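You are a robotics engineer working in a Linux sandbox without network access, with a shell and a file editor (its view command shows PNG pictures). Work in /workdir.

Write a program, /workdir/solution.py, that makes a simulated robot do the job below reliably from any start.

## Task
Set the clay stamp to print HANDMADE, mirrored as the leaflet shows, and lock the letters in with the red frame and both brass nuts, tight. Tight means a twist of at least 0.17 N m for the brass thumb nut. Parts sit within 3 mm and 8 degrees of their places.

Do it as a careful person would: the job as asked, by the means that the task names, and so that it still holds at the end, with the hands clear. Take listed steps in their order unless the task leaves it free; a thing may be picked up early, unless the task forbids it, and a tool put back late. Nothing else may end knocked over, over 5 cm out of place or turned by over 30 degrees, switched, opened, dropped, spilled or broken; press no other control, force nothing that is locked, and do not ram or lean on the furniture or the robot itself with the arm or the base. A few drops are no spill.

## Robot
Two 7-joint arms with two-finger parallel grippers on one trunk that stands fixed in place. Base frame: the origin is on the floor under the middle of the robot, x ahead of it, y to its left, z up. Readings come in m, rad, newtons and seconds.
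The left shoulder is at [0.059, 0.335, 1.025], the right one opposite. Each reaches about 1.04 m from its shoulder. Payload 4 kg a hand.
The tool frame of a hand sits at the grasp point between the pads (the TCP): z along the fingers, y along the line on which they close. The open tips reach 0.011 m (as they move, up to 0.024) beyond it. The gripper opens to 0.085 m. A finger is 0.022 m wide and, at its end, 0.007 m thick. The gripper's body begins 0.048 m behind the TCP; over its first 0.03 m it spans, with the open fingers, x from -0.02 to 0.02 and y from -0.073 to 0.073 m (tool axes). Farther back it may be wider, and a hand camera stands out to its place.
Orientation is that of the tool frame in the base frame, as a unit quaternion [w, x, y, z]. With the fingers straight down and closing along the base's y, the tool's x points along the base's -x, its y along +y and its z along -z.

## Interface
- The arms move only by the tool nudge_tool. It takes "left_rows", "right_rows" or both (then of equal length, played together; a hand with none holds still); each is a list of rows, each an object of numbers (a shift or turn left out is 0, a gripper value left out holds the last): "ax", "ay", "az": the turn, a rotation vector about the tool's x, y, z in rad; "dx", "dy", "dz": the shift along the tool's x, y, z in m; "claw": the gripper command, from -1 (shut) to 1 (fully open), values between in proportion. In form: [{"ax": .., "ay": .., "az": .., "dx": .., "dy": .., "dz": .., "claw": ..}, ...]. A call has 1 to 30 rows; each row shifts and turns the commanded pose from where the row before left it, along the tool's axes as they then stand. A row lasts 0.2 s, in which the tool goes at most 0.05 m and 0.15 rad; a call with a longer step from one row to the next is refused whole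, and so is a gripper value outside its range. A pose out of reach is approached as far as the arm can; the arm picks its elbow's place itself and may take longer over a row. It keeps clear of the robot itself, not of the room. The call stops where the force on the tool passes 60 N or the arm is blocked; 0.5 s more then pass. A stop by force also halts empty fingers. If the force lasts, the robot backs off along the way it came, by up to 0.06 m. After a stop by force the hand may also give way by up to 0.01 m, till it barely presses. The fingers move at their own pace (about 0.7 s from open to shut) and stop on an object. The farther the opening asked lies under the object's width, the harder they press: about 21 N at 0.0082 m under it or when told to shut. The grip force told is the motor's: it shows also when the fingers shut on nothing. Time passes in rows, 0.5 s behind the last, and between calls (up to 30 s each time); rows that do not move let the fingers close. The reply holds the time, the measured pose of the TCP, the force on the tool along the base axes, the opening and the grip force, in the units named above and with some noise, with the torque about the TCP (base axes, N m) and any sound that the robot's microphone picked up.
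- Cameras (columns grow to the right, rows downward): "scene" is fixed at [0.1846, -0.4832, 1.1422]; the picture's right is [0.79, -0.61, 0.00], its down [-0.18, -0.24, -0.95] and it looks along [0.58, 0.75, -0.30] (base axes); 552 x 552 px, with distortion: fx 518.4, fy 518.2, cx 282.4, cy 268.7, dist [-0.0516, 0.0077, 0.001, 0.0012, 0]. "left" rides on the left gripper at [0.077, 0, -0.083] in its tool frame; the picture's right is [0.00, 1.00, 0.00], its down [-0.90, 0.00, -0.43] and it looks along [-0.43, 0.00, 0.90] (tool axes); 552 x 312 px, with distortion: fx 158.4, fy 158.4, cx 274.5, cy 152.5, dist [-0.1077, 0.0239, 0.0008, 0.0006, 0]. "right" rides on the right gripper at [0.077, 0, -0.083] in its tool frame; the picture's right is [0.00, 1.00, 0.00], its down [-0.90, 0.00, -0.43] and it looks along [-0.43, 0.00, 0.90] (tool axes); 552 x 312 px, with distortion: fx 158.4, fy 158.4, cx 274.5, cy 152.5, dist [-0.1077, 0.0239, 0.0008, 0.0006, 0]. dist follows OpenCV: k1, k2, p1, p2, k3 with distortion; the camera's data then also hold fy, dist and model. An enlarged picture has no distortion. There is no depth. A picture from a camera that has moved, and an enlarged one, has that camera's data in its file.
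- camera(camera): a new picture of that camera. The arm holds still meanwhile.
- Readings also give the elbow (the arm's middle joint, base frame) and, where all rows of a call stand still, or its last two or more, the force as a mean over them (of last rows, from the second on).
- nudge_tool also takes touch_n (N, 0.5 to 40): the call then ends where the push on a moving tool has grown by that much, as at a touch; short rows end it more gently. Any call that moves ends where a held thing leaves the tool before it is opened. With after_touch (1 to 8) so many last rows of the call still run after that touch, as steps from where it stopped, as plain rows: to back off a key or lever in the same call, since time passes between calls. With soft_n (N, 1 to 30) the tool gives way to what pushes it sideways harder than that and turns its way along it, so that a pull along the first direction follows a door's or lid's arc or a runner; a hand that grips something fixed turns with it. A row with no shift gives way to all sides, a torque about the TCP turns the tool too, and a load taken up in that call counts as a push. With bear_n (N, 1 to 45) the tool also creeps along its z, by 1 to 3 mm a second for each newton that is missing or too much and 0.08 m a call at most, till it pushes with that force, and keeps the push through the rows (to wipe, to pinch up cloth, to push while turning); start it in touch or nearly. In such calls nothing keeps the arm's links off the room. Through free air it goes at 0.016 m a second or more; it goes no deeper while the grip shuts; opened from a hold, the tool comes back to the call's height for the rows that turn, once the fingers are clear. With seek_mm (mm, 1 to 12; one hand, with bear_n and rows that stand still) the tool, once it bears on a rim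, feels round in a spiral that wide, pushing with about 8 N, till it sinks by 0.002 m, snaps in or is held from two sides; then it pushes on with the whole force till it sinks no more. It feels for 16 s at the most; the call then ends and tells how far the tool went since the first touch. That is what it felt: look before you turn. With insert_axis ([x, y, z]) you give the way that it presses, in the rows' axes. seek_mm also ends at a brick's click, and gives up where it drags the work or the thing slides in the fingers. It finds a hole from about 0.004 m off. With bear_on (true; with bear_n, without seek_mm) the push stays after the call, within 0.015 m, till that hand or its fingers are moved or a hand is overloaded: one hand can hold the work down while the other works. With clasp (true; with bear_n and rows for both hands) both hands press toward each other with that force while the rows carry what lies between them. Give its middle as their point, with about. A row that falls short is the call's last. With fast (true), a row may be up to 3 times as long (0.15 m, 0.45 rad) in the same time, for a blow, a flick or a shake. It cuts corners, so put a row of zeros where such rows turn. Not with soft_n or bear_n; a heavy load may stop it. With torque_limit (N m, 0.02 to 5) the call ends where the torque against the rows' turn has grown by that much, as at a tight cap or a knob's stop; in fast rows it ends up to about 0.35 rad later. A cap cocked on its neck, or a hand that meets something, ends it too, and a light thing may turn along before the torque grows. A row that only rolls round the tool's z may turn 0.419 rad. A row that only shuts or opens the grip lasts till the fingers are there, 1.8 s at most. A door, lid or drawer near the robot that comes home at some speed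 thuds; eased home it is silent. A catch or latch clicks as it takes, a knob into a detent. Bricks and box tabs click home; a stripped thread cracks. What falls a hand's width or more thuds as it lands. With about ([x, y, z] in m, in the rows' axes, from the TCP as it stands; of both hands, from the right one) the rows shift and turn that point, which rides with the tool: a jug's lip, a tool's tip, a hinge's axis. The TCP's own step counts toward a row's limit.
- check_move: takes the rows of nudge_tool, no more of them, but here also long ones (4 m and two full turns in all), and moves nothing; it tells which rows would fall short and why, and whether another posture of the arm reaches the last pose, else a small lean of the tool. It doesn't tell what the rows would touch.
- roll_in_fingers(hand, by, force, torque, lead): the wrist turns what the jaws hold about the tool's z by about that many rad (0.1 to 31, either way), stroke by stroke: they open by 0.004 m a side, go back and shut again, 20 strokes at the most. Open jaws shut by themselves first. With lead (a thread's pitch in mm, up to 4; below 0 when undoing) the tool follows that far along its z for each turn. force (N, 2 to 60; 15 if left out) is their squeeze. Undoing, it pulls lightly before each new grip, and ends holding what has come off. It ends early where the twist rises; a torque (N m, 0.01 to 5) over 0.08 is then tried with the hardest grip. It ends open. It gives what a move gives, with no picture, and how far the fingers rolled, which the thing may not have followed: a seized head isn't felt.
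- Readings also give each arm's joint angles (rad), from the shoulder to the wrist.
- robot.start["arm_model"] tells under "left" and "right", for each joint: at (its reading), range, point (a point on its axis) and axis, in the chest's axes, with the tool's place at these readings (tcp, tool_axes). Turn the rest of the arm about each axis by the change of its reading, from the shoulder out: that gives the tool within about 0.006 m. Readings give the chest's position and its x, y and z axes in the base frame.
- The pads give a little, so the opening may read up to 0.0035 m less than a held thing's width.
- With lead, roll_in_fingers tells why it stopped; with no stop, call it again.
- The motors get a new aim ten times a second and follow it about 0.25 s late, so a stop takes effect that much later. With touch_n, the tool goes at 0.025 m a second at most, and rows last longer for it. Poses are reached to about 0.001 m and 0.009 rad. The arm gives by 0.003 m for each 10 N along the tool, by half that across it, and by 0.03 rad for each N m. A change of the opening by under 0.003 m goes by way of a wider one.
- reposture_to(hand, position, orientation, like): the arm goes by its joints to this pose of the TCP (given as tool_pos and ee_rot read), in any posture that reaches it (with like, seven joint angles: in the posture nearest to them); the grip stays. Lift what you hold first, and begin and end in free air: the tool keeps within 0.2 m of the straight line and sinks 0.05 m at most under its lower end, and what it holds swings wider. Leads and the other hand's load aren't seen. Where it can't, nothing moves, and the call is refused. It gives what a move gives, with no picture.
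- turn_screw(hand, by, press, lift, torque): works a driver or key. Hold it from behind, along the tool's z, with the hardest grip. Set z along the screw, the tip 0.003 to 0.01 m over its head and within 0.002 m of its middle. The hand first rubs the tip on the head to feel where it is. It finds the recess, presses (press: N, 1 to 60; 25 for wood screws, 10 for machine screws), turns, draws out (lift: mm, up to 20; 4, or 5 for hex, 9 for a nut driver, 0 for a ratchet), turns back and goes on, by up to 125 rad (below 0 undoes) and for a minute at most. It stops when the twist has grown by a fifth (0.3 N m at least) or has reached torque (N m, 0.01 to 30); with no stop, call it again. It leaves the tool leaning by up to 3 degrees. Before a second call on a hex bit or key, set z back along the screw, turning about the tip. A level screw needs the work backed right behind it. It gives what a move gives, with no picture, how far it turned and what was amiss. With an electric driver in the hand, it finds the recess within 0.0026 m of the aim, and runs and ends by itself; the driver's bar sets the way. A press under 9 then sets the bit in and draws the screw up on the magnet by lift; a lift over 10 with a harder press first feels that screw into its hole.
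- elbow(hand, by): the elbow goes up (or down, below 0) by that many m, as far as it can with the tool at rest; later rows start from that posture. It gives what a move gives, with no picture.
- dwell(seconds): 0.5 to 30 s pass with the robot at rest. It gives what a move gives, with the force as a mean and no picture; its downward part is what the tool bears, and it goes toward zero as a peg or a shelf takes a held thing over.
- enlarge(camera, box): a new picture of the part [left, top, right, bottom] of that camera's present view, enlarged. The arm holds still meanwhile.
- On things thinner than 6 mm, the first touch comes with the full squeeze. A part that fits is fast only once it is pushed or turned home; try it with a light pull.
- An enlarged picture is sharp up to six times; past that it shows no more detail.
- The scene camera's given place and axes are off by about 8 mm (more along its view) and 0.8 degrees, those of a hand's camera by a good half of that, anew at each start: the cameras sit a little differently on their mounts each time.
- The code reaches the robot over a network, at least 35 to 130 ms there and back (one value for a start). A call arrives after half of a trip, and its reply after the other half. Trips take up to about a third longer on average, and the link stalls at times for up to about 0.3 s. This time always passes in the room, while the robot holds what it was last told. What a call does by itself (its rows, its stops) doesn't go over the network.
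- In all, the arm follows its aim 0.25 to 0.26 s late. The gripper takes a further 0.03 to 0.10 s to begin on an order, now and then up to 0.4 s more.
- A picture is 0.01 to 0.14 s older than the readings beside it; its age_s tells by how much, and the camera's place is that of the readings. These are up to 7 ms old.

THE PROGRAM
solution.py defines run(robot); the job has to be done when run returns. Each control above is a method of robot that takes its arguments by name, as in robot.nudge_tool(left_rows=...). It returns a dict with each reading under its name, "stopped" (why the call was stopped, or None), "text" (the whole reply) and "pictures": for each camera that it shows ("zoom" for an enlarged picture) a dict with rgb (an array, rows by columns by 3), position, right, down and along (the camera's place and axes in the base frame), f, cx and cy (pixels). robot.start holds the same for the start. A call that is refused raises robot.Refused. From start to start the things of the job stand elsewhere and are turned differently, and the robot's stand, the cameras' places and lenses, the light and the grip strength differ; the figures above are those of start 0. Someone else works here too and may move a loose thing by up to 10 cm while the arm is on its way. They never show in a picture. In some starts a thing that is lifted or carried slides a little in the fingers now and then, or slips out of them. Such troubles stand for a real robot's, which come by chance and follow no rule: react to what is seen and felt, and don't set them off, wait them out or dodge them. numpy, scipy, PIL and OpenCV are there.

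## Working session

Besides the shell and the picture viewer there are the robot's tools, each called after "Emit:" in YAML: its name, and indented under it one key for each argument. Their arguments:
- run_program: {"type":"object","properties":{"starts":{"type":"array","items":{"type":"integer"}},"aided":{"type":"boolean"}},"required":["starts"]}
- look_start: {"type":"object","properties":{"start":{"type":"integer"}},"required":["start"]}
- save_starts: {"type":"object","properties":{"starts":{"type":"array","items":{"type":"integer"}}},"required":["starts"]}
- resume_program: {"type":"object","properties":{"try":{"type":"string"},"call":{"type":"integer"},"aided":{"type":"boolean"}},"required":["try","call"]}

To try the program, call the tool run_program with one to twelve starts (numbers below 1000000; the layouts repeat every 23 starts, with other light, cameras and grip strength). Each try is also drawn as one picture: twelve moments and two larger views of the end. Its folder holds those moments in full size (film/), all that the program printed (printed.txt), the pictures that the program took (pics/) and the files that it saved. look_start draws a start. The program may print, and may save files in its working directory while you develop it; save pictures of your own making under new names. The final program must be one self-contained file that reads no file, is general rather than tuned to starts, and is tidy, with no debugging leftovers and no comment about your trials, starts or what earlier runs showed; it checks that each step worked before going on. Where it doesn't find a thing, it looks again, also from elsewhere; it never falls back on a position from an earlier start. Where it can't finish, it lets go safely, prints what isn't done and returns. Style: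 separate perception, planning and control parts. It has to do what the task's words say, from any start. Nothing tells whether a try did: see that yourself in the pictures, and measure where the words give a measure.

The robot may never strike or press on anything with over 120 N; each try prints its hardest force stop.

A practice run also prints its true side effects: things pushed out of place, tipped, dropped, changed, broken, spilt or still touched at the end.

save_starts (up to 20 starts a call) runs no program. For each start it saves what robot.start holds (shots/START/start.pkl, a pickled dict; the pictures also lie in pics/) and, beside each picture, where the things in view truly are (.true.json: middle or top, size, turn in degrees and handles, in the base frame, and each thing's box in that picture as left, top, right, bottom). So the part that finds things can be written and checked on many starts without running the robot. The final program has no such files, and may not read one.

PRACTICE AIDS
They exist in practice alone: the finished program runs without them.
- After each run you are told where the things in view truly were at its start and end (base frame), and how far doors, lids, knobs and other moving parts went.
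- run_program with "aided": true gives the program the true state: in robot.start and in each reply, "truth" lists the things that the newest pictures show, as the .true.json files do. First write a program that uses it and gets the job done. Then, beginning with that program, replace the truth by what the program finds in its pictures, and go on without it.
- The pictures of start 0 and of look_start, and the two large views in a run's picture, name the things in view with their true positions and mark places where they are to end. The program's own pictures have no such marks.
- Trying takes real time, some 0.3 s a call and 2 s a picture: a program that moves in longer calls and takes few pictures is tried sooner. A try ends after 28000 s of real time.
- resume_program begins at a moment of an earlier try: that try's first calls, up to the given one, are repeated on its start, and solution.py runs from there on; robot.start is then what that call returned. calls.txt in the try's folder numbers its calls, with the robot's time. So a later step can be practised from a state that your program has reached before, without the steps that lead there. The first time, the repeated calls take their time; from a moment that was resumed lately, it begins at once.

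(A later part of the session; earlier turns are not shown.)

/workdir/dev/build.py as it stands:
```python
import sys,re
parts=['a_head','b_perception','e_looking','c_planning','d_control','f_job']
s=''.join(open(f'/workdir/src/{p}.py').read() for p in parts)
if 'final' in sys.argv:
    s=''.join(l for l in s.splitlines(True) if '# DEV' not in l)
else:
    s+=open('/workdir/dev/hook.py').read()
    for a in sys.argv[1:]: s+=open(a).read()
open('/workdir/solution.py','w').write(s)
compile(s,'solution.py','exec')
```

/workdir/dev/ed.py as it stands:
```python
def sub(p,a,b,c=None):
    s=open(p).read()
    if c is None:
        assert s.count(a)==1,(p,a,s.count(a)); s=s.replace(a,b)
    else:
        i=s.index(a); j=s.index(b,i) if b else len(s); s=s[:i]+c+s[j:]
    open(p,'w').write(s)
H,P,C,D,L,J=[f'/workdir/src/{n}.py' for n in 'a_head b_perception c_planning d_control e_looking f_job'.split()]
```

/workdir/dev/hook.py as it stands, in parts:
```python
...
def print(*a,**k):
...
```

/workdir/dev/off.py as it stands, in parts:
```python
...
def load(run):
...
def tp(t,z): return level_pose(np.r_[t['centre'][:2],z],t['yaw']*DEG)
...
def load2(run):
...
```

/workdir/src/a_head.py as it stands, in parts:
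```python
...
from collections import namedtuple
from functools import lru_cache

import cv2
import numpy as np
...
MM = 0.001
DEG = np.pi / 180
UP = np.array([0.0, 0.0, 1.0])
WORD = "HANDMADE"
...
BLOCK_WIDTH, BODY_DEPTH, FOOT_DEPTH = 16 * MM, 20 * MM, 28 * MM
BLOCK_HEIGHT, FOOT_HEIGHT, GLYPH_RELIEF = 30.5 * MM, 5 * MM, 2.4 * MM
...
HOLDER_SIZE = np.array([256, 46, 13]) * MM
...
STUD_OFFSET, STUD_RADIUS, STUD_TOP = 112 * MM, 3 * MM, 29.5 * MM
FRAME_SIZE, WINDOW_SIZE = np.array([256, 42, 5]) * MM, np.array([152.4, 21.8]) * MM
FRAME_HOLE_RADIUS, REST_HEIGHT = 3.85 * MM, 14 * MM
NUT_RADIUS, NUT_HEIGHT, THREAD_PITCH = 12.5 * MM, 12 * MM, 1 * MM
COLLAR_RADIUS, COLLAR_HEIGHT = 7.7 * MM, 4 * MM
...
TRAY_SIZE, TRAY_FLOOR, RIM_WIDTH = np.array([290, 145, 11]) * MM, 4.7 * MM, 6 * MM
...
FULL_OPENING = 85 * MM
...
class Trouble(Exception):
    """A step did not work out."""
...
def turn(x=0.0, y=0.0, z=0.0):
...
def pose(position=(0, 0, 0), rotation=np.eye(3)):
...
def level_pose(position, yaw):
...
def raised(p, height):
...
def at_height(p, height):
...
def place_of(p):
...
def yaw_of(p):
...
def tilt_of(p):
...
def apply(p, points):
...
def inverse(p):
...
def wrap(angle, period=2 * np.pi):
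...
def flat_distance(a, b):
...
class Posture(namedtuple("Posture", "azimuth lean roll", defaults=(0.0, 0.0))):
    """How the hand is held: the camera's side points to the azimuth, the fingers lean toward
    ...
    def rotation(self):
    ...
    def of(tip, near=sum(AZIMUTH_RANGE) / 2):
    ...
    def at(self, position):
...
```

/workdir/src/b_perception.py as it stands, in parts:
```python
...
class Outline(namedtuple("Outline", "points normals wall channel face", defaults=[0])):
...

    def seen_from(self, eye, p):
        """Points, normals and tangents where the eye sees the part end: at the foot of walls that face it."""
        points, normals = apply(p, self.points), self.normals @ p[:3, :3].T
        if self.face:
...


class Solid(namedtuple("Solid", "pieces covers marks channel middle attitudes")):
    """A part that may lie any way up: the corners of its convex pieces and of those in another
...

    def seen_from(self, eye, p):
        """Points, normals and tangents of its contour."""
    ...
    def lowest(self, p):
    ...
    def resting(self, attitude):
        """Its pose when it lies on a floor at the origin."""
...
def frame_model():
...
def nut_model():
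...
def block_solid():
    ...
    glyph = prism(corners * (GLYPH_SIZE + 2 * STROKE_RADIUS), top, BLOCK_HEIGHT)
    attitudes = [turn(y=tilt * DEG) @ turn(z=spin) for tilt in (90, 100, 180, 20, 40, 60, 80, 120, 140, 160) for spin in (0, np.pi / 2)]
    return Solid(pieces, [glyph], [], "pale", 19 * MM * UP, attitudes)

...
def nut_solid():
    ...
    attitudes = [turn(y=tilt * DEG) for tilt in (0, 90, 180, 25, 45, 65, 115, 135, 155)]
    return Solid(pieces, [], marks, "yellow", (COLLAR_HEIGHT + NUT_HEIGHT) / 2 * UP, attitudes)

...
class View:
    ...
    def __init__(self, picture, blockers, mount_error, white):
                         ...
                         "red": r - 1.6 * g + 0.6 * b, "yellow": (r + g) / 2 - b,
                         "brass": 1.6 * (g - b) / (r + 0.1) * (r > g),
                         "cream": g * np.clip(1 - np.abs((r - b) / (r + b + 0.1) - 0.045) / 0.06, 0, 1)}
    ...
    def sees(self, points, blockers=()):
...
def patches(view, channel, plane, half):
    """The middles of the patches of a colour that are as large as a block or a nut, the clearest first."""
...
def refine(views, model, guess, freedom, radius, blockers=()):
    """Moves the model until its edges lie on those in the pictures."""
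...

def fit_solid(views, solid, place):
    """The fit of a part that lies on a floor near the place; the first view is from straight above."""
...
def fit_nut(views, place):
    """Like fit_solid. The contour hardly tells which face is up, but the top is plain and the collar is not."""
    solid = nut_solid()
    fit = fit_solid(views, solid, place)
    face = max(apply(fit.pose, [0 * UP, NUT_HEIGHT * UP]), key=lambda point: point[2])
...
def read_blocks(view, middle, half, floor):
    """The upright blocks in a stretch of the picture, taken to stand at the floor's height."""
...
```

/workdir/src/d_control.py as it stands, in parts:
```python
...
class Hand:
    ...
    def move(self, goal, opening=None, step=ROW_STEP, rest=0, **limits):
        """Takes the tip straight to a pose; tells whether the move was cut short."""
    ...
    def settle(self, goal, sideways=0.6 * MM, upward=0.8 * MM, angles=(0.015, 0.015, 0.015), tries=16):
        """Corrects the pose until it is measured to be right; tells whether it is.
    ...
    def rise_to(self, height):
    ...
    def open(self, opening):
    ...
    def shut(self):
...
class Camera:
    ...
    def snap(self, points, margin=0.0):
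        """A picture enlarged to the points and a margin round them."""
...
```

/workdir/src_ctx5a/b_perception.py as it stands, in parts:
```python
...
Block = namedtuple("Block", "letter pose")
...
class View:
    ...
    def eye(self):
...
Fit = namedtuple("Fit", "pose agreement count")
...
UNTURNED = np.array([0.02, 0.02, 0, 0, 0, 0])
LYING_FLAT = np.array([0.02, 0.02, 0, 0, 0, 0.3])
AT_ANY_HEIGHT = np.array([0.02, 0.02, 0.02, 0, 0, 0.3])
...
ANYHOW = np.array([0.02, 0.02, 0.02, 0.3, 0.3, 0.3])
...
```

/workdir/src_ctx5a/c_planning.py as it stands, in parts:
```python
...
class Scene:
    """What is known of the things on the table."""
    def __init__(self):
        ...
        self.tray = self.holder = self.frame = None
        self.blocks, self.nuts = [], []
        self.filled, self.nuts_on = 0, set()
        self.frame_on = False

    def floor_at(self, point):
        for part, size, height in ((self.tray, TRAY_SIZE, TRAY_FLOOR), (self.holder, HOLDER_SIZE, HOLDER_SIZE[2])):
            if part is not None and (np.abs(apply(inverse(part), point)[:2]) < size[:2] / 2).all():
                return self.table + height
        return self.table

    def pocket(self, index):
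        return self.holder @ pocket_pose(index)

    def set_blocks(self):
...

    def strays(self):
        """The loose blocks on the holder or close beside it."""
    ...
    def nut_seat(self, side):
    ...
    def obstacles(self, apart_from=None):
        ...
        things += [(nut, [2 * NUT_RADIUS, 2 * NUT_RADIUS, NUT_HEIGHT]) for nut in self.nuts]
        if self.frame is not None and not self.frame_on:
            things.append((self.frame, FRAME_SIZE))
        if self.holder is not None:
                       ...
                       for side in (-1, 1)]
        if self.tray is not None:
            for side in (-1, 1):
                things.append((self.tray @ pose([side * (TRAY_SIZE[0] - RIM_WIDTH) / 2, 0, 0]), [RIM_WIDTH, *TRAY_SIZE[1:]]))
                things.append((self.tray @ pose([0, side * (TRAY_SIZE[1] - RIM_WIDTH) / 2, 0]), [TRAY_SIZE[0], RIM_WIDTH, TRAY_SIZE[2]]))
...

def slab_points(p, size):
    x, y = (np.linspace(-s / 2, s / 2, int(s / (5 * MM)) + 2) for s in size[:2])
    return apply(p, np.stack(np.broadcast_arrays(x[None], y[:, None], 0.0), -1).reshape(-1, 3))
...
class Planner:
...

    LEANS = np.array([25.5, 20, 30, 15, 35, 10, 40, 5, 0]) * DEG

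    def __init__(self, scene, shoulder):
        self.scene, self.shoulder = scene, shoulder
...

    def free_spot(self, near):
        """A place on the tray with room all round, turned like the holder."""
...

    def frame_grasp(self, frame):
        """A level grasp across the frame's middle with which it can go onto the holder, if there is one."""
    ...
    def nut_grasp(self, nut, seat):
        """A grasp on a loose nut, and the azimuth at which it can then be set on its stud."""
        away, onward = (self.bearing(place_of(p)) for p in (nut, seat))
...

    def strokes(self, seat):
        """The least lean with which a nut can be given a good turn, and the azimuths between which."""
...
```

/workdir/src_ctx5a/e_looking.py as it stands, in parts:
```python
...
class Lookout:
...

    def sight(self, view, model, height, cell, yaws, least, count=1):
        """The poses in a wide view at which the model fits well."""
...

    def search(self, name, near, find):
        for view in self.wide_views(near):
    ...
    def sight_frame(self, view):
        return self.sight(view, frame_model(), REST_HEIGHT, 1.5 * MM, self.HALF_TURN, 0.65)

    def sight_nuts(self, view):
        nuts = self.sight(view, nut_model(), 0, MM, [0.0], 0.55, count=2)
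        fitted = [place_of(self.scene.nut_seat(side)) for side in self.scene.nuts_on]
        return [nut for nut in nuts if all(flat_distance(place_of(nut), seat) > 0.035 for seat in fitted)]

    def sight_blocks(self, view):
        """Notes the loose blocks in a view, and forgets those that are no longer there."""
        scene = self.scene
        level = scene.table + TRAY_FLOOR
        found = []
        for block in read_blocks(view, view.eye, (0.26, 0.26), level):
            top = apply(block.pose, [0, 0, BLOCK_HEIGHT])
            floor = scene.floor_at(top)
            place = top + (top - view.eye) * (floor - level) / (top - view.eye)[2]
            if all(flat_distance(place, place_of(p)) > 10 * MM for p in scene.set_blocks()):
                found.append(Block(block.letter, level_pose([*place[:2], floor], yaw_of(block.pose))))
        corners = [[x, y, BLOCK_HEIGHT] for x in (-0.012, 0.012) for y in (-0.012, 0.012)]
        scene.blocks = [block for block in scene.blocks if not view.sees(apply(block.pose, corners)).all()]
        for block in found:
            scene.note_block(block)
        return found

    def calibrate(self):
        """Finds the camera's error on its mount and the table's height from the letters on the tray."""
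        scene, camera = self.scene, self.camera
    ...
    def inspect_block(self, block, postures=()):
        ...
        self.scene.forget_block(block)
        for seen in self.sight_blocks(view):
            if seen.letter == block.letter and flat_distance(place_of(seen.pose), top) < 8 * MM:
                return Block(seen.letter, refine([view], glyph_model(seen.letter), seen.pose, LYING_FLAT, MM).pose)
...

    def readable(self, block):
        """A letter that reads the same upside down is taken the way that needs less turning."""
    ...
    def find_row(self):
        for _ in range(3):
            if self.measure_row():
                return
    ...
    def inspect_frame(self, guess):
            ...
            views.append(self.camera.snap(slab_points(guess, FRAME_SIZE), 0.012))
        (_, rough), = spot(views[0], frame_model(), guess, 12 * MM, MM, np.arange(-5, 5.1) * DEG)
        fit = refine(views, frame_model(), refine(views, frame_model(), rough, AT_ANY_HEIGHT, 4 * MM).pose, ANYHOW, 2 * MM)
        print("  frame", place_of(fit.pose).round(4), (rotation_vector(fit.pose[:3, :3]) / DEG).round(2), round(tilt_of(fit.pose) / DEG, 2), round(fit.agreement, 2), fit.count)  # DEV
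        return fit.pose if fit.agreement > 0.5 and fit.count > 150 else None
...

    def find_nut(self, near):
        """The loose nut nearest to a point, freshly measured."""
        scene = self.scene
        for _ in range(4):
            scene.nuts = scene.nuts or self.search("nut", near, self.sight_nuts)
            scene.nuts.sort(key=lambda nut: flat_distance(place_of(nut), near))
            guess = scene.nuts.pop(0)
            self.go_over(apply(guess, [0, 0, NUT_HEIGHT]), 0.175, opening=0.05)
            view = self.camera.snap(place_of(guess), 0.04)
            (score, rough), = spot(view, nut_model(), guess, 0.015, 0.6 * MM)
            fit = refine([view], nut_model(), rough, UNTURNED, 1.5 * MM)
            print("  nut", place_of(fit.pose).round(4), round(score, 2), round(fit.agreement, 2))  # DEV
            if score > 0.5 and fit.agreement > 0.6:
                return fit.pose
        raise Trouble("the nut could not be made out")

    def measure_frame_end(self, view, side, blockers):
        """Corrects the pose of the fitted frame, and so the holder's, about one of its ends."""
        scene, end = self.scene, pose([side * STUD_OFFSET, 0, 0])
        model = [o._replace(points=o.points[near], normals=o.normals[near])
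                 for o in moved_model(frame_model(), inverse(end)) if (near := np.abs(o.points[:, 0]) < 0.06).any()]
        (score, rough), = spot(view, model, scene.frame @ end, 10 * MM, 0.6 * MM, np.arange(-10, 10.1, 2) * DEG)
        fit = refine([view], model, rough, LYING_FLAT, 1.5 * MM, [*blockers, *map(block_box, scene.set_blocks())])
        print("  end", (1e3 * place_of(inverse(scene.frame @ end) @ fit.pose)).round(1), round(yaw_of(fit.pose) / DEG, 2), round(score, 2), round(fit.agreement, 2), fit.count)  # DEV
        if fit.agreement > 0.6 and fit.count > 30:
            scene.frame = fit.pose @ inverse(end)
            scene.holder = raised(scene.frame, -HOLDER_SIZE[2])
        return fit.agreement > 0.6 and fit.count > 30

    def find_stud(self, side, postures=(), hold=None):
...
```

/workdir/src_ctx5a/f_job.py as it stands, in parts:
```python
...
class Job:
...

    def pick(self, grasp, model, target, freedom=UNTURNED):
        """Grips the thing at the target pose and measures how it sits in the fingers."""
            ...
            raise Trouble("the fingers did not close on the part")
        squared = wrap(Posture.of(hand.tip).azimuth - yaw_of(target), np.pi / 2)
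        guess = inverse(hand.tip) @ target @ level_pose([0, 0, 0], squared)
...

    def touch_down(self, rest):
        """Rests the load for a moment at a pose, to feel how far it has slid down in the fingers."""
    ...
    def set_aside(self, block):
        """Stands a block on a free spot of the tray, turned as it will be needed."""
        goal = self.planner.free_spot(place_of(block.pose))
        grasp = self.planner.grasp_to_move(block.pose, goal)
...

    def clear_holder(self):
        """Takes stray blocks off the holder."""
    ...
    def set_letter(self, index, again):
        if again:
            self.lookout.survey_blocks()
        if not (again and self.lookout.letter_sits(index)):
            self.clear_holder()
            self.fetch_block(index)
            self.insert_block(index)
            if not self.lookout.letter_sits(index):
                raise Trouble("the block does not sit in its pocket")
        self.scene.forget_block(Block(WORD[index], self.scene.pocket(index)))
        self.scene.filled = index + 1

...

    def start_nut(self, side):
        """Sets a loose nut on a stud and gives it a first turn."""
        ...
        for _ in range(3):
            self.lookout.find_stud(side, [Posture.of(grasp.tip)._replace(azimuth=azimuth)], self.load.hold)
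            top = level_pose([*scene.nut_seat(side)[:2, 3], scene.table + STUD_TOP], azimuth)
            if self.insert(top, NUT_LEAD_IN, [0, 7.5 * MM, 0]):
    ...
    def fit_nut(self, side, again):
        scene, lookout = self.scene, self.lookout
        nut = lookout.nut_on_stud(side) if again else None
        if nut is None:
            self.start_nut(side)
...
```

```bash
cd /workdir; python3 - <<'E'
import sys; sys.path.insert(0,'dev')
from ed import *
sub(P,'"brass": 1.6 *','"brass": 1.5 *')
sub(P,'''class Solid(''','''    def seen_from(self, eye, p):
        """Points, normals and tangents of its contour''','''class Solid(namedtuple("Solid", "pieces covers marks channel middle attitudes grips")):
    """A part that may lie any way up: the corners of its convex pieces and of those in another
    colour, outlines on its faces, its colour channel, the middle of where it is gripped, and the
    turns from upright at which to look for it. Its grips are turns about its z, each with the
    width across y there and the height above its underside that the fingers have to keep."""

''')
sub(P,'''    attitudes = [turn(y=tilt * DEG) @ turn(z=spin) for tilt in (90, 100, 180, 20, 40, 60, 80, 120, 140, 160) for spin in (0, np.pi / 2)]
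    return Solid(pieces, [glyph], [], "pale", 19 * MM * UP, attitudes)''','''    attitudes = [turn(y=tilt * DEG) @ turn(z=spin) for tilt in [90, *range(0, 181, 20)] for spin in (0, np.pi / 2)]
    grips = [(spin * DEG, BODY_DEPTH, FOOT_HEIGHT + MM) for spin in (0, 180)] + [(spin * DEG, BLOCK_WIDTH, -np.inf) for spin in (90, 270)]
    return Solid(pieces, [glyph], [], "pale", 19 * MM * UP, attitudes, grips)''')
sub(P,'''    return Solid(pieces, [], marks, "yellow", (COLLAR_HEIGHT + NUT_HEIGHT) / 2 * UP, attitudes)''','''    grips = [(spin * DEG, 2 * NUT_RADIUS, -np.inf) for spin in range(0, 360, 15)]
    return Solid(pieces, [], marks, "yellow", (COLLAR_HEIGHT + NUT_HEIGHT) / 2 * UP, attitudes, grips)''')

# planning
sub(C,'''        self.blocks, self.nuts = [], []
''','''        self.blocks, self.nuts = [], []
        self.block_count = len(WORD)
''')
sub(C,'''    def floor_at(self, point):''','''    def pocket(self''','''    def floor_at(self, point):
        framed = HOLDER_SIZE[2] + self.frame_on * FRAME_SIZE[2]
        for part, size, height in ((self.tray, TRAY_SIZE, TRAY_FLOOR), (self.holder, HOLDER_SIZE, framed)):
            if part is not None and (np.abs(apply(inverse(part), point)[:2]) < size[:2] / 2).all():
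                return self.table + height
        return self.table

''')
sub(C,'''    def strays(self):''','''    def lacks_blocks(self):
        """Whether fewer blocks are known to stand upright than before, or than the word needs."""
        letters = [block.letter for block in self.blocks] + list(WORD[:self.filled])
        self.block_count = max(self.block_count, len(letters))
        return len(letters) < self.block_count or any(letters.count(letter) < WORD.count(letter) for letter in WORD)

    def strays(self):''')
sub(C,"        if self.frame is not None and not self.frame_on:\n","        if self.frame is not None:\n")
sub(C,'''    def free_spot(self, near):''','''    def frame_grasp(''','''    def free_spots(self, near):
        """Places on the tray, turned like the holder; those with the most room all round come first."""
        spots = slab_points(self.scene.tray @ pose([0, 0, TRAY_FLOOR]), TRAY_SIZE - 0.06, 0.012)
        others = [place_of(p) for p in [b.pose for b in self.scene.blocks] + self.scene.nuts]
        room = [min([flat_distance(spot, other) for other in others] + [0.05]) for spot in spots]
        order = np.argsort(0.02 * np.linalg.norm(spots - near, axis=1) - room)
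        return [level_pose(spot, yaw_of(self.scene.holder)) for spot in spots[order]]

    def manages(self, grasp, part):
        """Whether a grasp is in reach and has room; a strong lean is only possible across the arm."""
        azimuth, lean, _ = Posture.of(grasp.tip)
        easy = -16 * DEG < lean < 36 * DEG or abs(np.sin(azimuth - self.bearing(place_of(grasp.tip)))) > 0.85
        return easy and self.reaches(grasp.tip, rise=0.05) and self.room(grasp, part) > MM

    @staticmethod
    def tip_on(solid, part, lean, final_lean, rest, grip):
        """The tip's pose on a part such that the pads clear the floor now and once it is turned to rest."""
        spin, width, keep = grip
        points, axes = gripper_points(width), Posture(0, final_lean + rest).rotation()
        spun = solid._replace(pieces=[piece @ turn(z=spin) for piece in solid.pieces],
                              covers=[piece @ turn(z=spin) for piece in solid.covers])

        def merit(tip):
            gaps = [apply(p @ tip, points)[:, 2].min() - spun.lowest(p) for p in (part, pose(rotation=turn(y=rest)))]
            return min(gaps[0], gaps[1] + MM, apply(tip, points)[:, 2].min() - keep, 1.5 * MM)

        offsets = sorted(((x, 0, z) for x in range(-9, 10) for z in range(1, 8)), key=lambda o: abs(o[0]) - 2 * o[2])
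        return max((pose(solid.middle + axes @ offset * MM, axes) for offset in offsets), key=merit)

    def resting_place(self, solid, hold, grasp, lean):
        """A pose on the tray in which a part can be put down with the hand at the lean.

        One that is not yet upright is laid so that it can be tipped on from there."""
        for spot in self.free_spots(place_of(grasp.tip))[:90:3]:
            for azimuth in np.array([-90, 90, -60, -120, 60, 120, 0, -30, 30]) * DEG + self.bearing(place_of(spot)):
                goal = pose(place_of(spot)) @ solid.resting(Posture(azimuth, lean).rotation() @ hold[:3, :3])
                tips = [goal @ inverse(hold)]
                if abs(goal[2, 2]) < 0.5:
                    tips.append(Posture(np.arctan2(-goal[1, 2], -goal[0, 2]), self.MOST_LEAN).at(place_of(spot) + 0.012 * UP))
                if all(self.manages(grasp._replace(tip=tip), goal) for tip in tips):
                    return goal
        return None

    def tipping(self, solid, part):
        """A grasp on a fallen part and the pose to put it down in: upright if one turn of the hand
        can do that, else on its side or upside down."""
        options = []
        for grip in solid.grips:
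            spun = part @ level_pose([0, 0, 0], grip[0])
            slope, tilt = abs(np.arcsin(spun[2, 1])), np.arctan2(-spun[2, 0], spun[2, 2])
            for rest in np.array([0, 90, 180]) * DEG * (1 if tilt > 0 else -1):
                for lean in np.linspace(self.LEAST_LEAN, self.MOST_LEAN, 10):
                    final = np.clip(lean + tilt - rest, self.LEAST_LEAN, self.MOST_LEAN)
                    short = abs(lean + tilt - rest - final)
                    if slope < 35 * DEG and short < 16 * DEG and (abs(lean + tilt) < 70 * DEG or grip[2] < 0 or abs(rest) < 2):
                        cost = 3 * (abs(rest) + slope + short) + max(abs(lean - 10 * DEG), abs(final - 10 * DEG))
                        options.append((cost, lean + tilt, final, grip))
        for _, lean, final, grip in sorted(options):
            pass

''')
E
echo
```

```text
(no output)
```

```bash
cd /workdir; python3 - <<'E'
import sys; sys.path.insert(0,'dev')
from ed import *
sub(C,'''    @staticmethod
    def tip_on(''','''    def frame_grasp(''','''    def tip_on(self, solid, part, axes, final_lean, keep):
        """The tip's pose in a part's frame such that the pads clear the floor, now and at the final lean."""
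        offsets = MM * np.array(sorted(np.ndindex(19, 7), key=lambda o: abs(o[0] - 9) - 2 * o[1])) - [9 * MM, -MM]
        tips = solid.middle + offsets @ axes[:, [0, 2]].T
        pads = tips[:, None] + gripper_points(2 * NUT_RADIUS) @ axes.T
        final = pose(rotation=Posture(0, final_lean).rotation() @ axes.T)
        floor = np.clip(self.scene.floor_at(apply(part, solid.middle)), solid.lowest(part), solid.lowest(part) + 3 * MM)
        gaps = [apply(part, pads)[..., 2] - floor, apply(final, pads)[..., 2] - solid.lowest(final) + 1.5 * MM, pads[..., 2] - keep]
        gaps = np.minimum(np.min(gaps, axis=(0, 2)), 1.5 * MM)
        return pose(tips[gaps.argmax()], axes) if gaps.max() > MM else None

    def resting_place(self, solid, part, grasp, lean):
        """A pose on the tray in which a part can be put down with the hand at the lean.

        One that comes to lie on its side is laid so that it can be tipped up from there."""
        held = inverse(grasp.tip) @ part
        for spot in map(place_of, self.free_spots(place_of(part))[:90:3]):
            for azimuth in np.array([-90, 90, -65, -115, 65, 115, 0]) * DEG + self.bearing(spot):
                goal = pose(spot) @ solid.resting(Posture(azimuth, lean).rotation() @ held[:3, :3])
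                tips = [goal @ inverse(held)]
                if abs(goal[2, 2]) < 0.5:
                    tips.append(Posture(np.arctan2(-goal[1, 2], -goal[0, 2]), self.MOST_LEAN).at(spot + 0.012 * UP))
                if all(self.manages(grasp._replace(tip=tip), goal) for tip in tips):
                    return goal
        return None

    def tipping(self, solid, part):
        """A grasp on a fallen part and the pose to put it down in: upright if one turn of the hand
        can do that, else on its side or upside down."""
        options = []
        for spin, width, keep in solid.grips:
            ahead, across, up = (part[:3, :3] @ turn(z=spin))[2]
            tilt = np.arctan2(-ahead, up)
            for rest, lean in product(np.array([0, -90, 90, 180]) * DEG, np.linspace(self.LEAST_LEAN, self.MOST_LEAN, 10)):
                wanted = lean + wrap(tilt - rest)
                final = np.clip(wanted, self.LEAST_LEAN, self.MOST_LEAN)
                if abs(across) < 0.6 and abs(wanted - final) < 17 * DEG:
                    cost = 3 * (abs(rest) + abs(across) + abs(wanted - final)) + max(abs(lean - 10 * DEG), abs(final - 10 * DEG))
                    options.append((cost, turn(z=spin) @ Posture(0, lean + tilt).rotation(), final, width, keep))
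        for _, axes, final, width, keep in sorted(options, key=lambda option: option[0]):
            tip = self.tip_on(solid, part, axes, final, keep)
            for play in (5 * MM, 2.5 * MM) if tip is not None else ():
                grasp = Grasp(part @ tip, width + 2 * play, width)
                if self.manages(grasp, part) and (goal := self.resting_place(solid, part, grasp, final)) is not None:
                    return grasp, goal
        raise Trouble("there is no way to grip the fallen part")

''')
sub(C,'''    LEANS = np.array([25.5, 20, 30, 15, 35, 10, 40, 5, 0]) * DEG
''','''    LEANS = np.array([25.5, 20, 30, 15, 35, 10, 40, 5, 0]) * DEG
    LEAST_LEAN, MOST_LEAN = -35 * DEG, 55 * DEG
''')
sub(C,'''def slab_points(p, size):
    x, y = (np.linspace(-s / 2, s / 2, int(s / (5 * MM)) + 2) for s in size[:2])''','''def slab_points(p, size, spacing=5 * MM):
    x, y = (np.linspace(-s / 2, s / 2, int(s / spacing) + 2) for s in size[:2])''')
sub(C,'''        if self.tray is not None:
''','''        if self.tray is not None:
            things.append((self.tray, [*TRAY_SIZE[:2], TRAY_FLOOR]))
''')
sub(C,'''        """A grasp on a loose nut, and''','''    def strokes(''','''        """A grasp on a loose nut with which it can be set on its stud, if there is one."""
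        away = self.bearing(place_of(nut))
        for lean in (25 * DEG, 35 * DEG, 45 * DEG):
            for aside in np.array([0, -20, 20, -40, 40, -60, 60, -90, 90]) * DEG:
                grasp = Grasp(self.nut_tip(nut, away + aside, lean), 2 * NUT_RADIUS + 14 * MM, 2 * NUT_RADIUS)
                placed = self.nut_tip(seat, self.bearing(place_of(seat)), lean)
                if self.reaches(grasp.tip) and self.reaches(placed) and self.room(grasp, nut) > 1.3 * MM:
                    return grasp
        return None

''')
sub(H,"from functools import lru_cache\n","from functools import lru_cache\nfrom itertools import chain, product\n")

# looking
sub(L,'''    def sight(self, view, model''','''    def search(''','''    def field(self, view, height, extent):
        """The middle, at a height over the table, and the half size of the work area that a wide view covers."""
        low, high = np.maximum(self.WORK_AREA[0], view.eye[:2] - extent), np.minimum(self.WORK_AREA[1], view.eye[:2] + extent)
        return pose([*(low + high) / 2, self.scene.table + height]), (high - low) / 2

    def sight(self, view, model, height, cell, yaws, least, count=1):
        """The poses in a wide view at which the model fits well."""
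        found = spot(view, model, *self.field(view, height, 0.28), cell, yaws, count)
        return [refine([view], model, p, LYING_FLAT, 2 * MM).pose for score, p in found if score > least]

    def sight_patches(self, view, channel):
        return patches(view, channel, *self.field(view, 0.015, 0.24))

    def views_round(self, place):
        """Close views of a place, from straight above and from two sides; and the point on the floor there."""
        views, axes = [], turn(z=self.planner.bearing(place))
        place = np.r_[place[:2], self.scene.floor_at(place)]
        for offset in ([0, 0, 0], [-0.09, 0, 0], [-0.02, 0.1 if place[1] < 0.1 else -0.1, 0]):
            self.go_over(place + axes @ offset, 0.195, opening=FULL_OPENING)
            views.append(self.camera.snap(place + 0.01 * UP, 0.035))
        return views, place

''')
sub(L,'''    def sight_nuts(self, view):''','''    def calibrate(self''','''    def sight_nuts(self, view):
        return [nut for nut in self.sight(view, nut_model(), 0, MM, [0.0], 0.55, count=2) if self.is_loose(place_of(nut))]

    def is_loose(self, place):
        return all(flat_distance(place, place_of(self.scene.nut_seat(side))) > 0.02 for side in self.scene.nuts_on)

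    def sight_blocks(self, view, thorough=True):
        """Notes the loose blocks in a view; in a thorough one, those that don't show are no longer there."""
        scene = self.scene
        level = scene.table + TRAY_FLOOR
        found = []
        for block in read_blocks(view, view.eye, (0.26, 0.26), level):
            top = apply(block.pose, [0, 0, BLOCK_HEIGHT])
            floor = scene.floor_at(top)
            place = top + (top - view.eye) * (floor - level) / (top - view.eye)[2]
            if all(flat_distance(place, place_of(p)) > 10 * MM for p in scene.set_blocks()):
                found.append(Block(block.letter, level_pose([*place[:2], floor], yaw_of(block.pose))))
        corners = [[x, y, BLOCK_HEIGHT] for x in (-0.012, 0.012) for y in (-0.012, 0.012)]
        scene.blocks = [block for block in scene.blocks if not (thorough and view.sees(apply(block.pose, corners)).all())]
        for block in found:
            scene.note_block(block)
        return found

''')
sub(L,'''                self.sight_blocks(view)
            return''','''                self.sight_blocks(view, thorough=False)
            return''')
sub(L,'''    def readable(self''','''    def find_fallen_block(self, near):
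        """The pose of a block that has fallen over, if one is lacking and can be found."""
        scene, tried = self.scene, []
        for view in self.wide_views(near) if scene.lacks_blocks() else ():
            self.sight_blocks(view, thorough=False)
            if not scene.lacks_blocks():
                break
            known = tried + [place_of(p) for p in [block.pose for block in scene.blocks] + scene.set_blocks()]
            places = [p for p in self.sight_patches(view, "cream") if all(flat_distance(p, k) > 16 * MM for k in known)]
            for place in places[:2]:
                fit = fit_solid(block_solid(), *self.views_round(place))
                print("  fallen", place, place_of(fit.pose), round(tilt_of(fit.pose) / DEG), round(fit.agreement, 2), fit.count)  # DEV
                if fit.agreement > 0.6 and fit.count > 180:
                    return fit.pose
                tried.append(place)
        return None

    def readable(self''')
sub(L,'''    def find_nut(self, near):''','''    def measure_frame_end(''','''    def find_nut(self, near):
        """The pose of the loose nut nearest to a point, freshly measured; it may lie any way up."""
        scene, tried = self.scene, []
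        for view in chain([None], self.wide_views(near)):
            if view is not None:
                scene.nuts = self.sight_nuts(view)
            places = sorted(map(place_of, scene.nuts), key=lambda place: flat_distance(place, near))
            for place in places + (self.sight_patches(view, "brass")[:2] if view is not None else []):
                if self.is_loose(place) and all(flat_distance(place, other) > 15 * MM for other in tried):
                    tried.append(place)
                    scene.nuts = [nut for nut in scene.nuts if flat_distance(place_of(nut), place) > 15 * MM]
                    if (nut := self.inspect_nut(place)) is not None:
                        return nut
        raise Trouble("the nut is nowhere to be seen")

    def inspect_nut(self, place):
        views, place = self.views_round(place)
        fit = fit_nut(views, place)
        print("  nut", place_of(fit.pose).round(4), round(tilt_of(fit.pose) / DEG), round(fit.agreement, 2), fit.count)  # DEV
        if fit.agreement < 0.65 or fit.count < 120:
            return None
        if tilt_of(fit.pose) > 13 * DEG:
            return fit.pose
        place = apply(fit.pose, NUT_HEIGHT * UP) - NUT_HEIGHT * UP
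        if abs(place[2] - self.scene.floor_at(place)) < 2.5 * MM:
            place[2] = self.scene.floor_at(place)
        return refine(views[:1], nut_model(), pose(place), UNTURNED, 1.5 * MM).pose

''')
sub(P,"def fit_solid(views, solid, place):","def fit_solid(solid, views, place):")
sub(P,"fit = fit_solid(views, solid, place)","fit = fit_solid(solid, views, place)")
sub(L,'''        return self.sight(view, frame_model(), REST_HEIGHT, 1.5 * MM, self.HALF_TURN, 0.65)
''','''        for height in (REST_HEIGHT, 0, 2 * REST_HEIGHT):
            if found := self.sight(view, frame_model(), height, 1.5 * MM, self.HALF_TURN, 0.6):
                return found
        return []
''')
sub(L,'''        (_, rough), = spot(views[0], frame_model(), guess, 12''','''        print("  frame"''','''        fit = Fit(guess, 0.0, 0)
        for height in np.array([0, -8, 8, 16, -16, 24]) * MM:
            if fit.agreement < 0.85:
                (_, rough), = spot(views[0], frame_model(), raised(guess, height), 20 * MM, MM, np.arange(-5, 5.1) * DEG)
                for freedom, radius in ((AT_ANY_HEIGHT, 4 * MM), (ANYHOW, 4 * MM)):
                    rough = refine(views, frame_model(), rough, freedom, radius).pose
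                fit = max(fit, refine(views, frame_model(), rough, ANYHOW, 2 * MM), key=lambda f: f.count)
''')

# job
sub(J,'''    def pick(self, grasp''','''        squared =''','''    def grip(self, grasp):
        hand = self.hand
        before = grasp.tip @ pose([0, 0, -0.012]) if abs(Posture.of(grasp.tip).roll) > 3 * DEG else raised(grasp.tip, 0.012)
        travel(hand, at_height(before, self.safe_height), self.safe_height, opening=grasp.opening)
        if hand.move(before, step=5 * MM, touch_n=4) or hand.move(grasp.tip, step=4 * MM, touch_n=4):
            raise Trouble("the fingers met something on the way down")
        hand.settle(grasp.tip, 0.8 * MM, 0.7 * MM, tries=6)
        if abs(hand.shut() - grasp.width) > 3 * MM:
            hand.open(grasp.opening)
            raise Trouble("the fingers did not close on the part")

    def pick(self, grasp, model, target, freedom=UNTURNED):
        """Grips the thing at the target pose and measures how it sits in the fingers."""
        hand = self.hand
        self.grip(grasp)
''')
sub(J,'''    def touch_down(self''','''    def tip_up(self, solid, part):
        """Takes a fallen part to a free spot on the tray, turning it toward upright; returns that spot."""
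        grasp, goal = self.planner.tipping(solid, part)
        print("  tip_up", np.degrees(Posture.of(grasp.tip)).round(), grasp.opening, np.degrees(Posture.of(goal @ inverse(part) @ grasp.tip)).round(), place_of(goal), round(tilt_of(goal) / DEG))  # DEV
        self.grip(grasp)
        self.load = Load(None, None, inverse(grasp.tip) @ part, self.hand.opening, part)
        self.hand.rise_to(self.safe_height)
        self.stand_down(goal, (grasp.opening - grasp.width) / 2)
        return apply(goal, solid.middle)

    def touch_down(self''')
sub(J,"self.planner.free_spot(place_of(block.pose))","self.planner.free_spots(place_of(block.pose))[0]")
sub(J,'''    def clear_holder(self):''','''    def stand_up_blocks(self):
        near = (place_of(self.scene.tray) + place_of(self.scene.holder)) / 2
        for _ in range(6):
            fallen = self.lookout.find_fallen_block(near)
            if fallen is None:
                return
            near = self.tip_up(block_solid(), fallen)
            self.lookout.survey_tray()

    def clear_holder(self):''')
sub(J,'''        if again:
            self.lookout.survey_blocks()
        if not (again and self.lookout.letter_sits(index)):
            self.clear_holder()
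            self.fetch_block(index)
            self.insert_block(index)
            if not self.lookout.letter_sits(index):
                raise Trouble("the block does not sit in its pocket")
''','''        if again:
            self.lookout.survey_blocks()
        if not (again and self.lookout.letter_sits(index)):
            self.stand_up_blocks()
            self.clear_holder()
            self.fetch_block(index)
            self.insert_block(index)
            if not self.lookout.letter_sits(index):
                raise Trouble("the block does not sit in its pocket")
''')
sub(J,'''    def start_nut(self, side):''','''        for _ in range(3):
            self.lookout.find_stud''','''    def fetch_nut(self, seat):
        """Picks up a loose nut, first setting it right on the tray if it has fallen badly."""
        near = place_of(seat)
        for _ in range(5):
            nut = self.lookout.find_nut(near)
            if tilt_of(nut) < DEG and (grasp := self.planner.nut_grasp(nut, seat)):
                return self.pick(grasp, nut_model(), level_pose(place_of(nut), Posture.of(grasp.tip).azimuth))
            near = self.tip_up(nut_solid(), nut)
            self.scene.nuts.append(pose(near))
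        raise Trouble("the nut could not be set upright")

    def start_nut(self, side):
        """Sets a loose nut on a stud and gives it a first turn."""
        hand, scene = self.hand, self.scene
        self.fetch_nut(scene.nut_seat(side))
        posture = Posture(self.planner.bearing(place_of(scene.nut_seat(side))), Posture.of(hand.tip).lean)
''')
sub(J,"[Posture.of(grasp.tip)._replace(azimuth=azimuth)], self.load.hold)","[posture], self.load.hold)")
sub(J,"scene.table + STUD_TOP], azimuth)","scene.table + STUD_TOP], posture.azimuth)")
sub(J,'''        nut = lookout.nut_on_stud(side) if again else None
''','''        nut = None
        if again:
            scene.nuts = []
            nut = lookout.nut_on_stud(side)
''')
E
cat > dev/t24.py <<'E'
from off import *
import re
exec(open('/workdir/src/c_planning.py').read())
for s in (2,4,6,7,8,11,12,13):
    V=load2(f'runs/028_start{s}')
    d=pickle.loads(pickle.load(open(f'runs/028_start{s}/states.pkl','rb'))[-1][2])[0]
    sc=Scene(); sc.__dict__.update(d); sc.nuts=[]
    T={(t['name'],tuple(t['centre'])):t for v in V if v.s['tag']=='wide_view' and v.s['t']>V[-1].s['t']-60 for t in v.s['truth']}
    T=[v for v in V if v.s['tag']=='wide_view'][-2].s['truth']
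    sc.blocks=[Block('A',tp(t,t['foot_top_z'][0])) for t in T if 'block' in t['name'] and t['tilt']<5]
    pl=Planner(sc,np.array([.059,.335,1.025]))
    I=[i for i,v in enumerate(V) if v.s['tag']=='_main'][::2]
    T=[re.match(r'  (\w+).*?(\[.*?\]) (\d+) (\[.*\])',l).groups() for l in open(f'runs/028_start{s}/log.txt') if l.startswith(('  letter','  brass'))]
    for i,(n,c,tilt,ft) in zip(I,T):
        if int(tilt)<5: continue
        c=np.array(eval(c)); solid=block_solid() if n=='letter' else nut_solid(); place=np.r_[c[:2],sc.floor_at(c)]
        p=(fit_solid(solid,V[i:i+2],place) if n=='letter' else fit_nut(V[i:i+2],place)).pose
        out=[]; t=time.process_time()
        for _ in range(4):
            if tilt_of(p)<18*DEG: break
            try: g,goal=pl.tipping(solid,p)
            except Trouble: out.append('FAIL'); break
            out.append(f"{np.degrees(Posture.of(g.tip)).round().astype(int)}>{np.degrees(Posture.of(goal@inverse(p)@g.tip))[:2].round().astype(int)} {tilt_of(goal)/DEG:.0f}"); p=goal
        print(s,n,tilt,' | '.join(out),f'{time.process_time()-t:.0f}s')
E
python3 dev/build.py && python3 dev/t24.py
```

```text
2 letter 91 FAIL 0s
2 letter 56 FAIL 0s
2 brass 180 [-62  15   0]>[61 11] 180 | [-59   5   0]>[-119    5] 180 | [-119    5    0]>[-119    5] 180 | [-119    5    0]>[-119    5] 180 31s
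4 letter 91 FAIL 0s
4 letter 91 FAIL 0s
4 letter 101 [ 6 15  0]>[63  4] 90 | [63 55  0]>[-117  -35] 0 0s
6 letter 101 [16 25  0]>[-107   37] 90 | [73 55  0]>[-105  -35] 0 0s
6 letter 91 [-115  -35   -1]>[59 51] 0 0s
6 letter 101 FAIL 0s
6 brass 180 [ 3 15  1]>[-18  12] 180 | [-123   15    0]>[-133   15] 180 | [-133   15    0]>[-133   15] 180 | [-133   15    0]>[-133   15] 180 10s
7 letter 101 FAIL 0s
7 letter 90 [-121  -35    4]>[-87  54] 0 0s
7 brass 25 [-77  25  -6]>[-109   -1] 0 1s
7 brass 90 [-93  25   1]>[-124   22] 90 | [-124    5    0]>[-123    5] 90 | [-123    5    0]>[-123    5] 90 | [-123    5    0]>[-123    5] 90 9s
8 letter 129 [11 35  0]>[-87  -9] 180 | [-87  45   0]>[ 38 -35] 100 | [-142  -35    0]>[-88  55] 10 3s
8 letter 91 [-50   5  -2]>[-86   7] 90 | [ 94 -35   0]>[-86  55] 0 0s
11 letter 57 FAIL 0s
11 letter 71 FAIL 1s
11 letter 91 FAIL 0s
11 brass 26 [125  -5  -2]>[-30  20] 0 0s
11 brass 180 [-51  15  -1]>[-125   10] 180 | [-5  5  0]>[-125    5] 180 | [-125    5    0]>[-125    5] 180 | [-125    5    0]>[-125    5] 180 6s
12 letter 91 FAIL 0s
12 brass 144 [-152   -5  -17]>[-99  55] 94 | [-99   5   0]>[-99   9] 90 | [-99   5   0]>[-99   5] 90 | [-99   5   0]>[-99   5] 90 12s
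13 letter 101 FAIL 0s
13 letter 180 [-15  15   1]>[-102    9] 180 | [-102   55    0]>[-102  -35] 90 | [ 78 -35   0]>[-102   55] 0 0s
13 letter 91 [-99 -25   0]>[-117   55] 4 0s
13 letter 91 FAIL 0s
13 brass 140 [-40  35  21]>[-90 -27] 90 | [-90   5   0]>[-91   5] 90 | [-91   5   0]>[-92   5] 90 | [-92   5   0]>[-92   5] 90 8s
```

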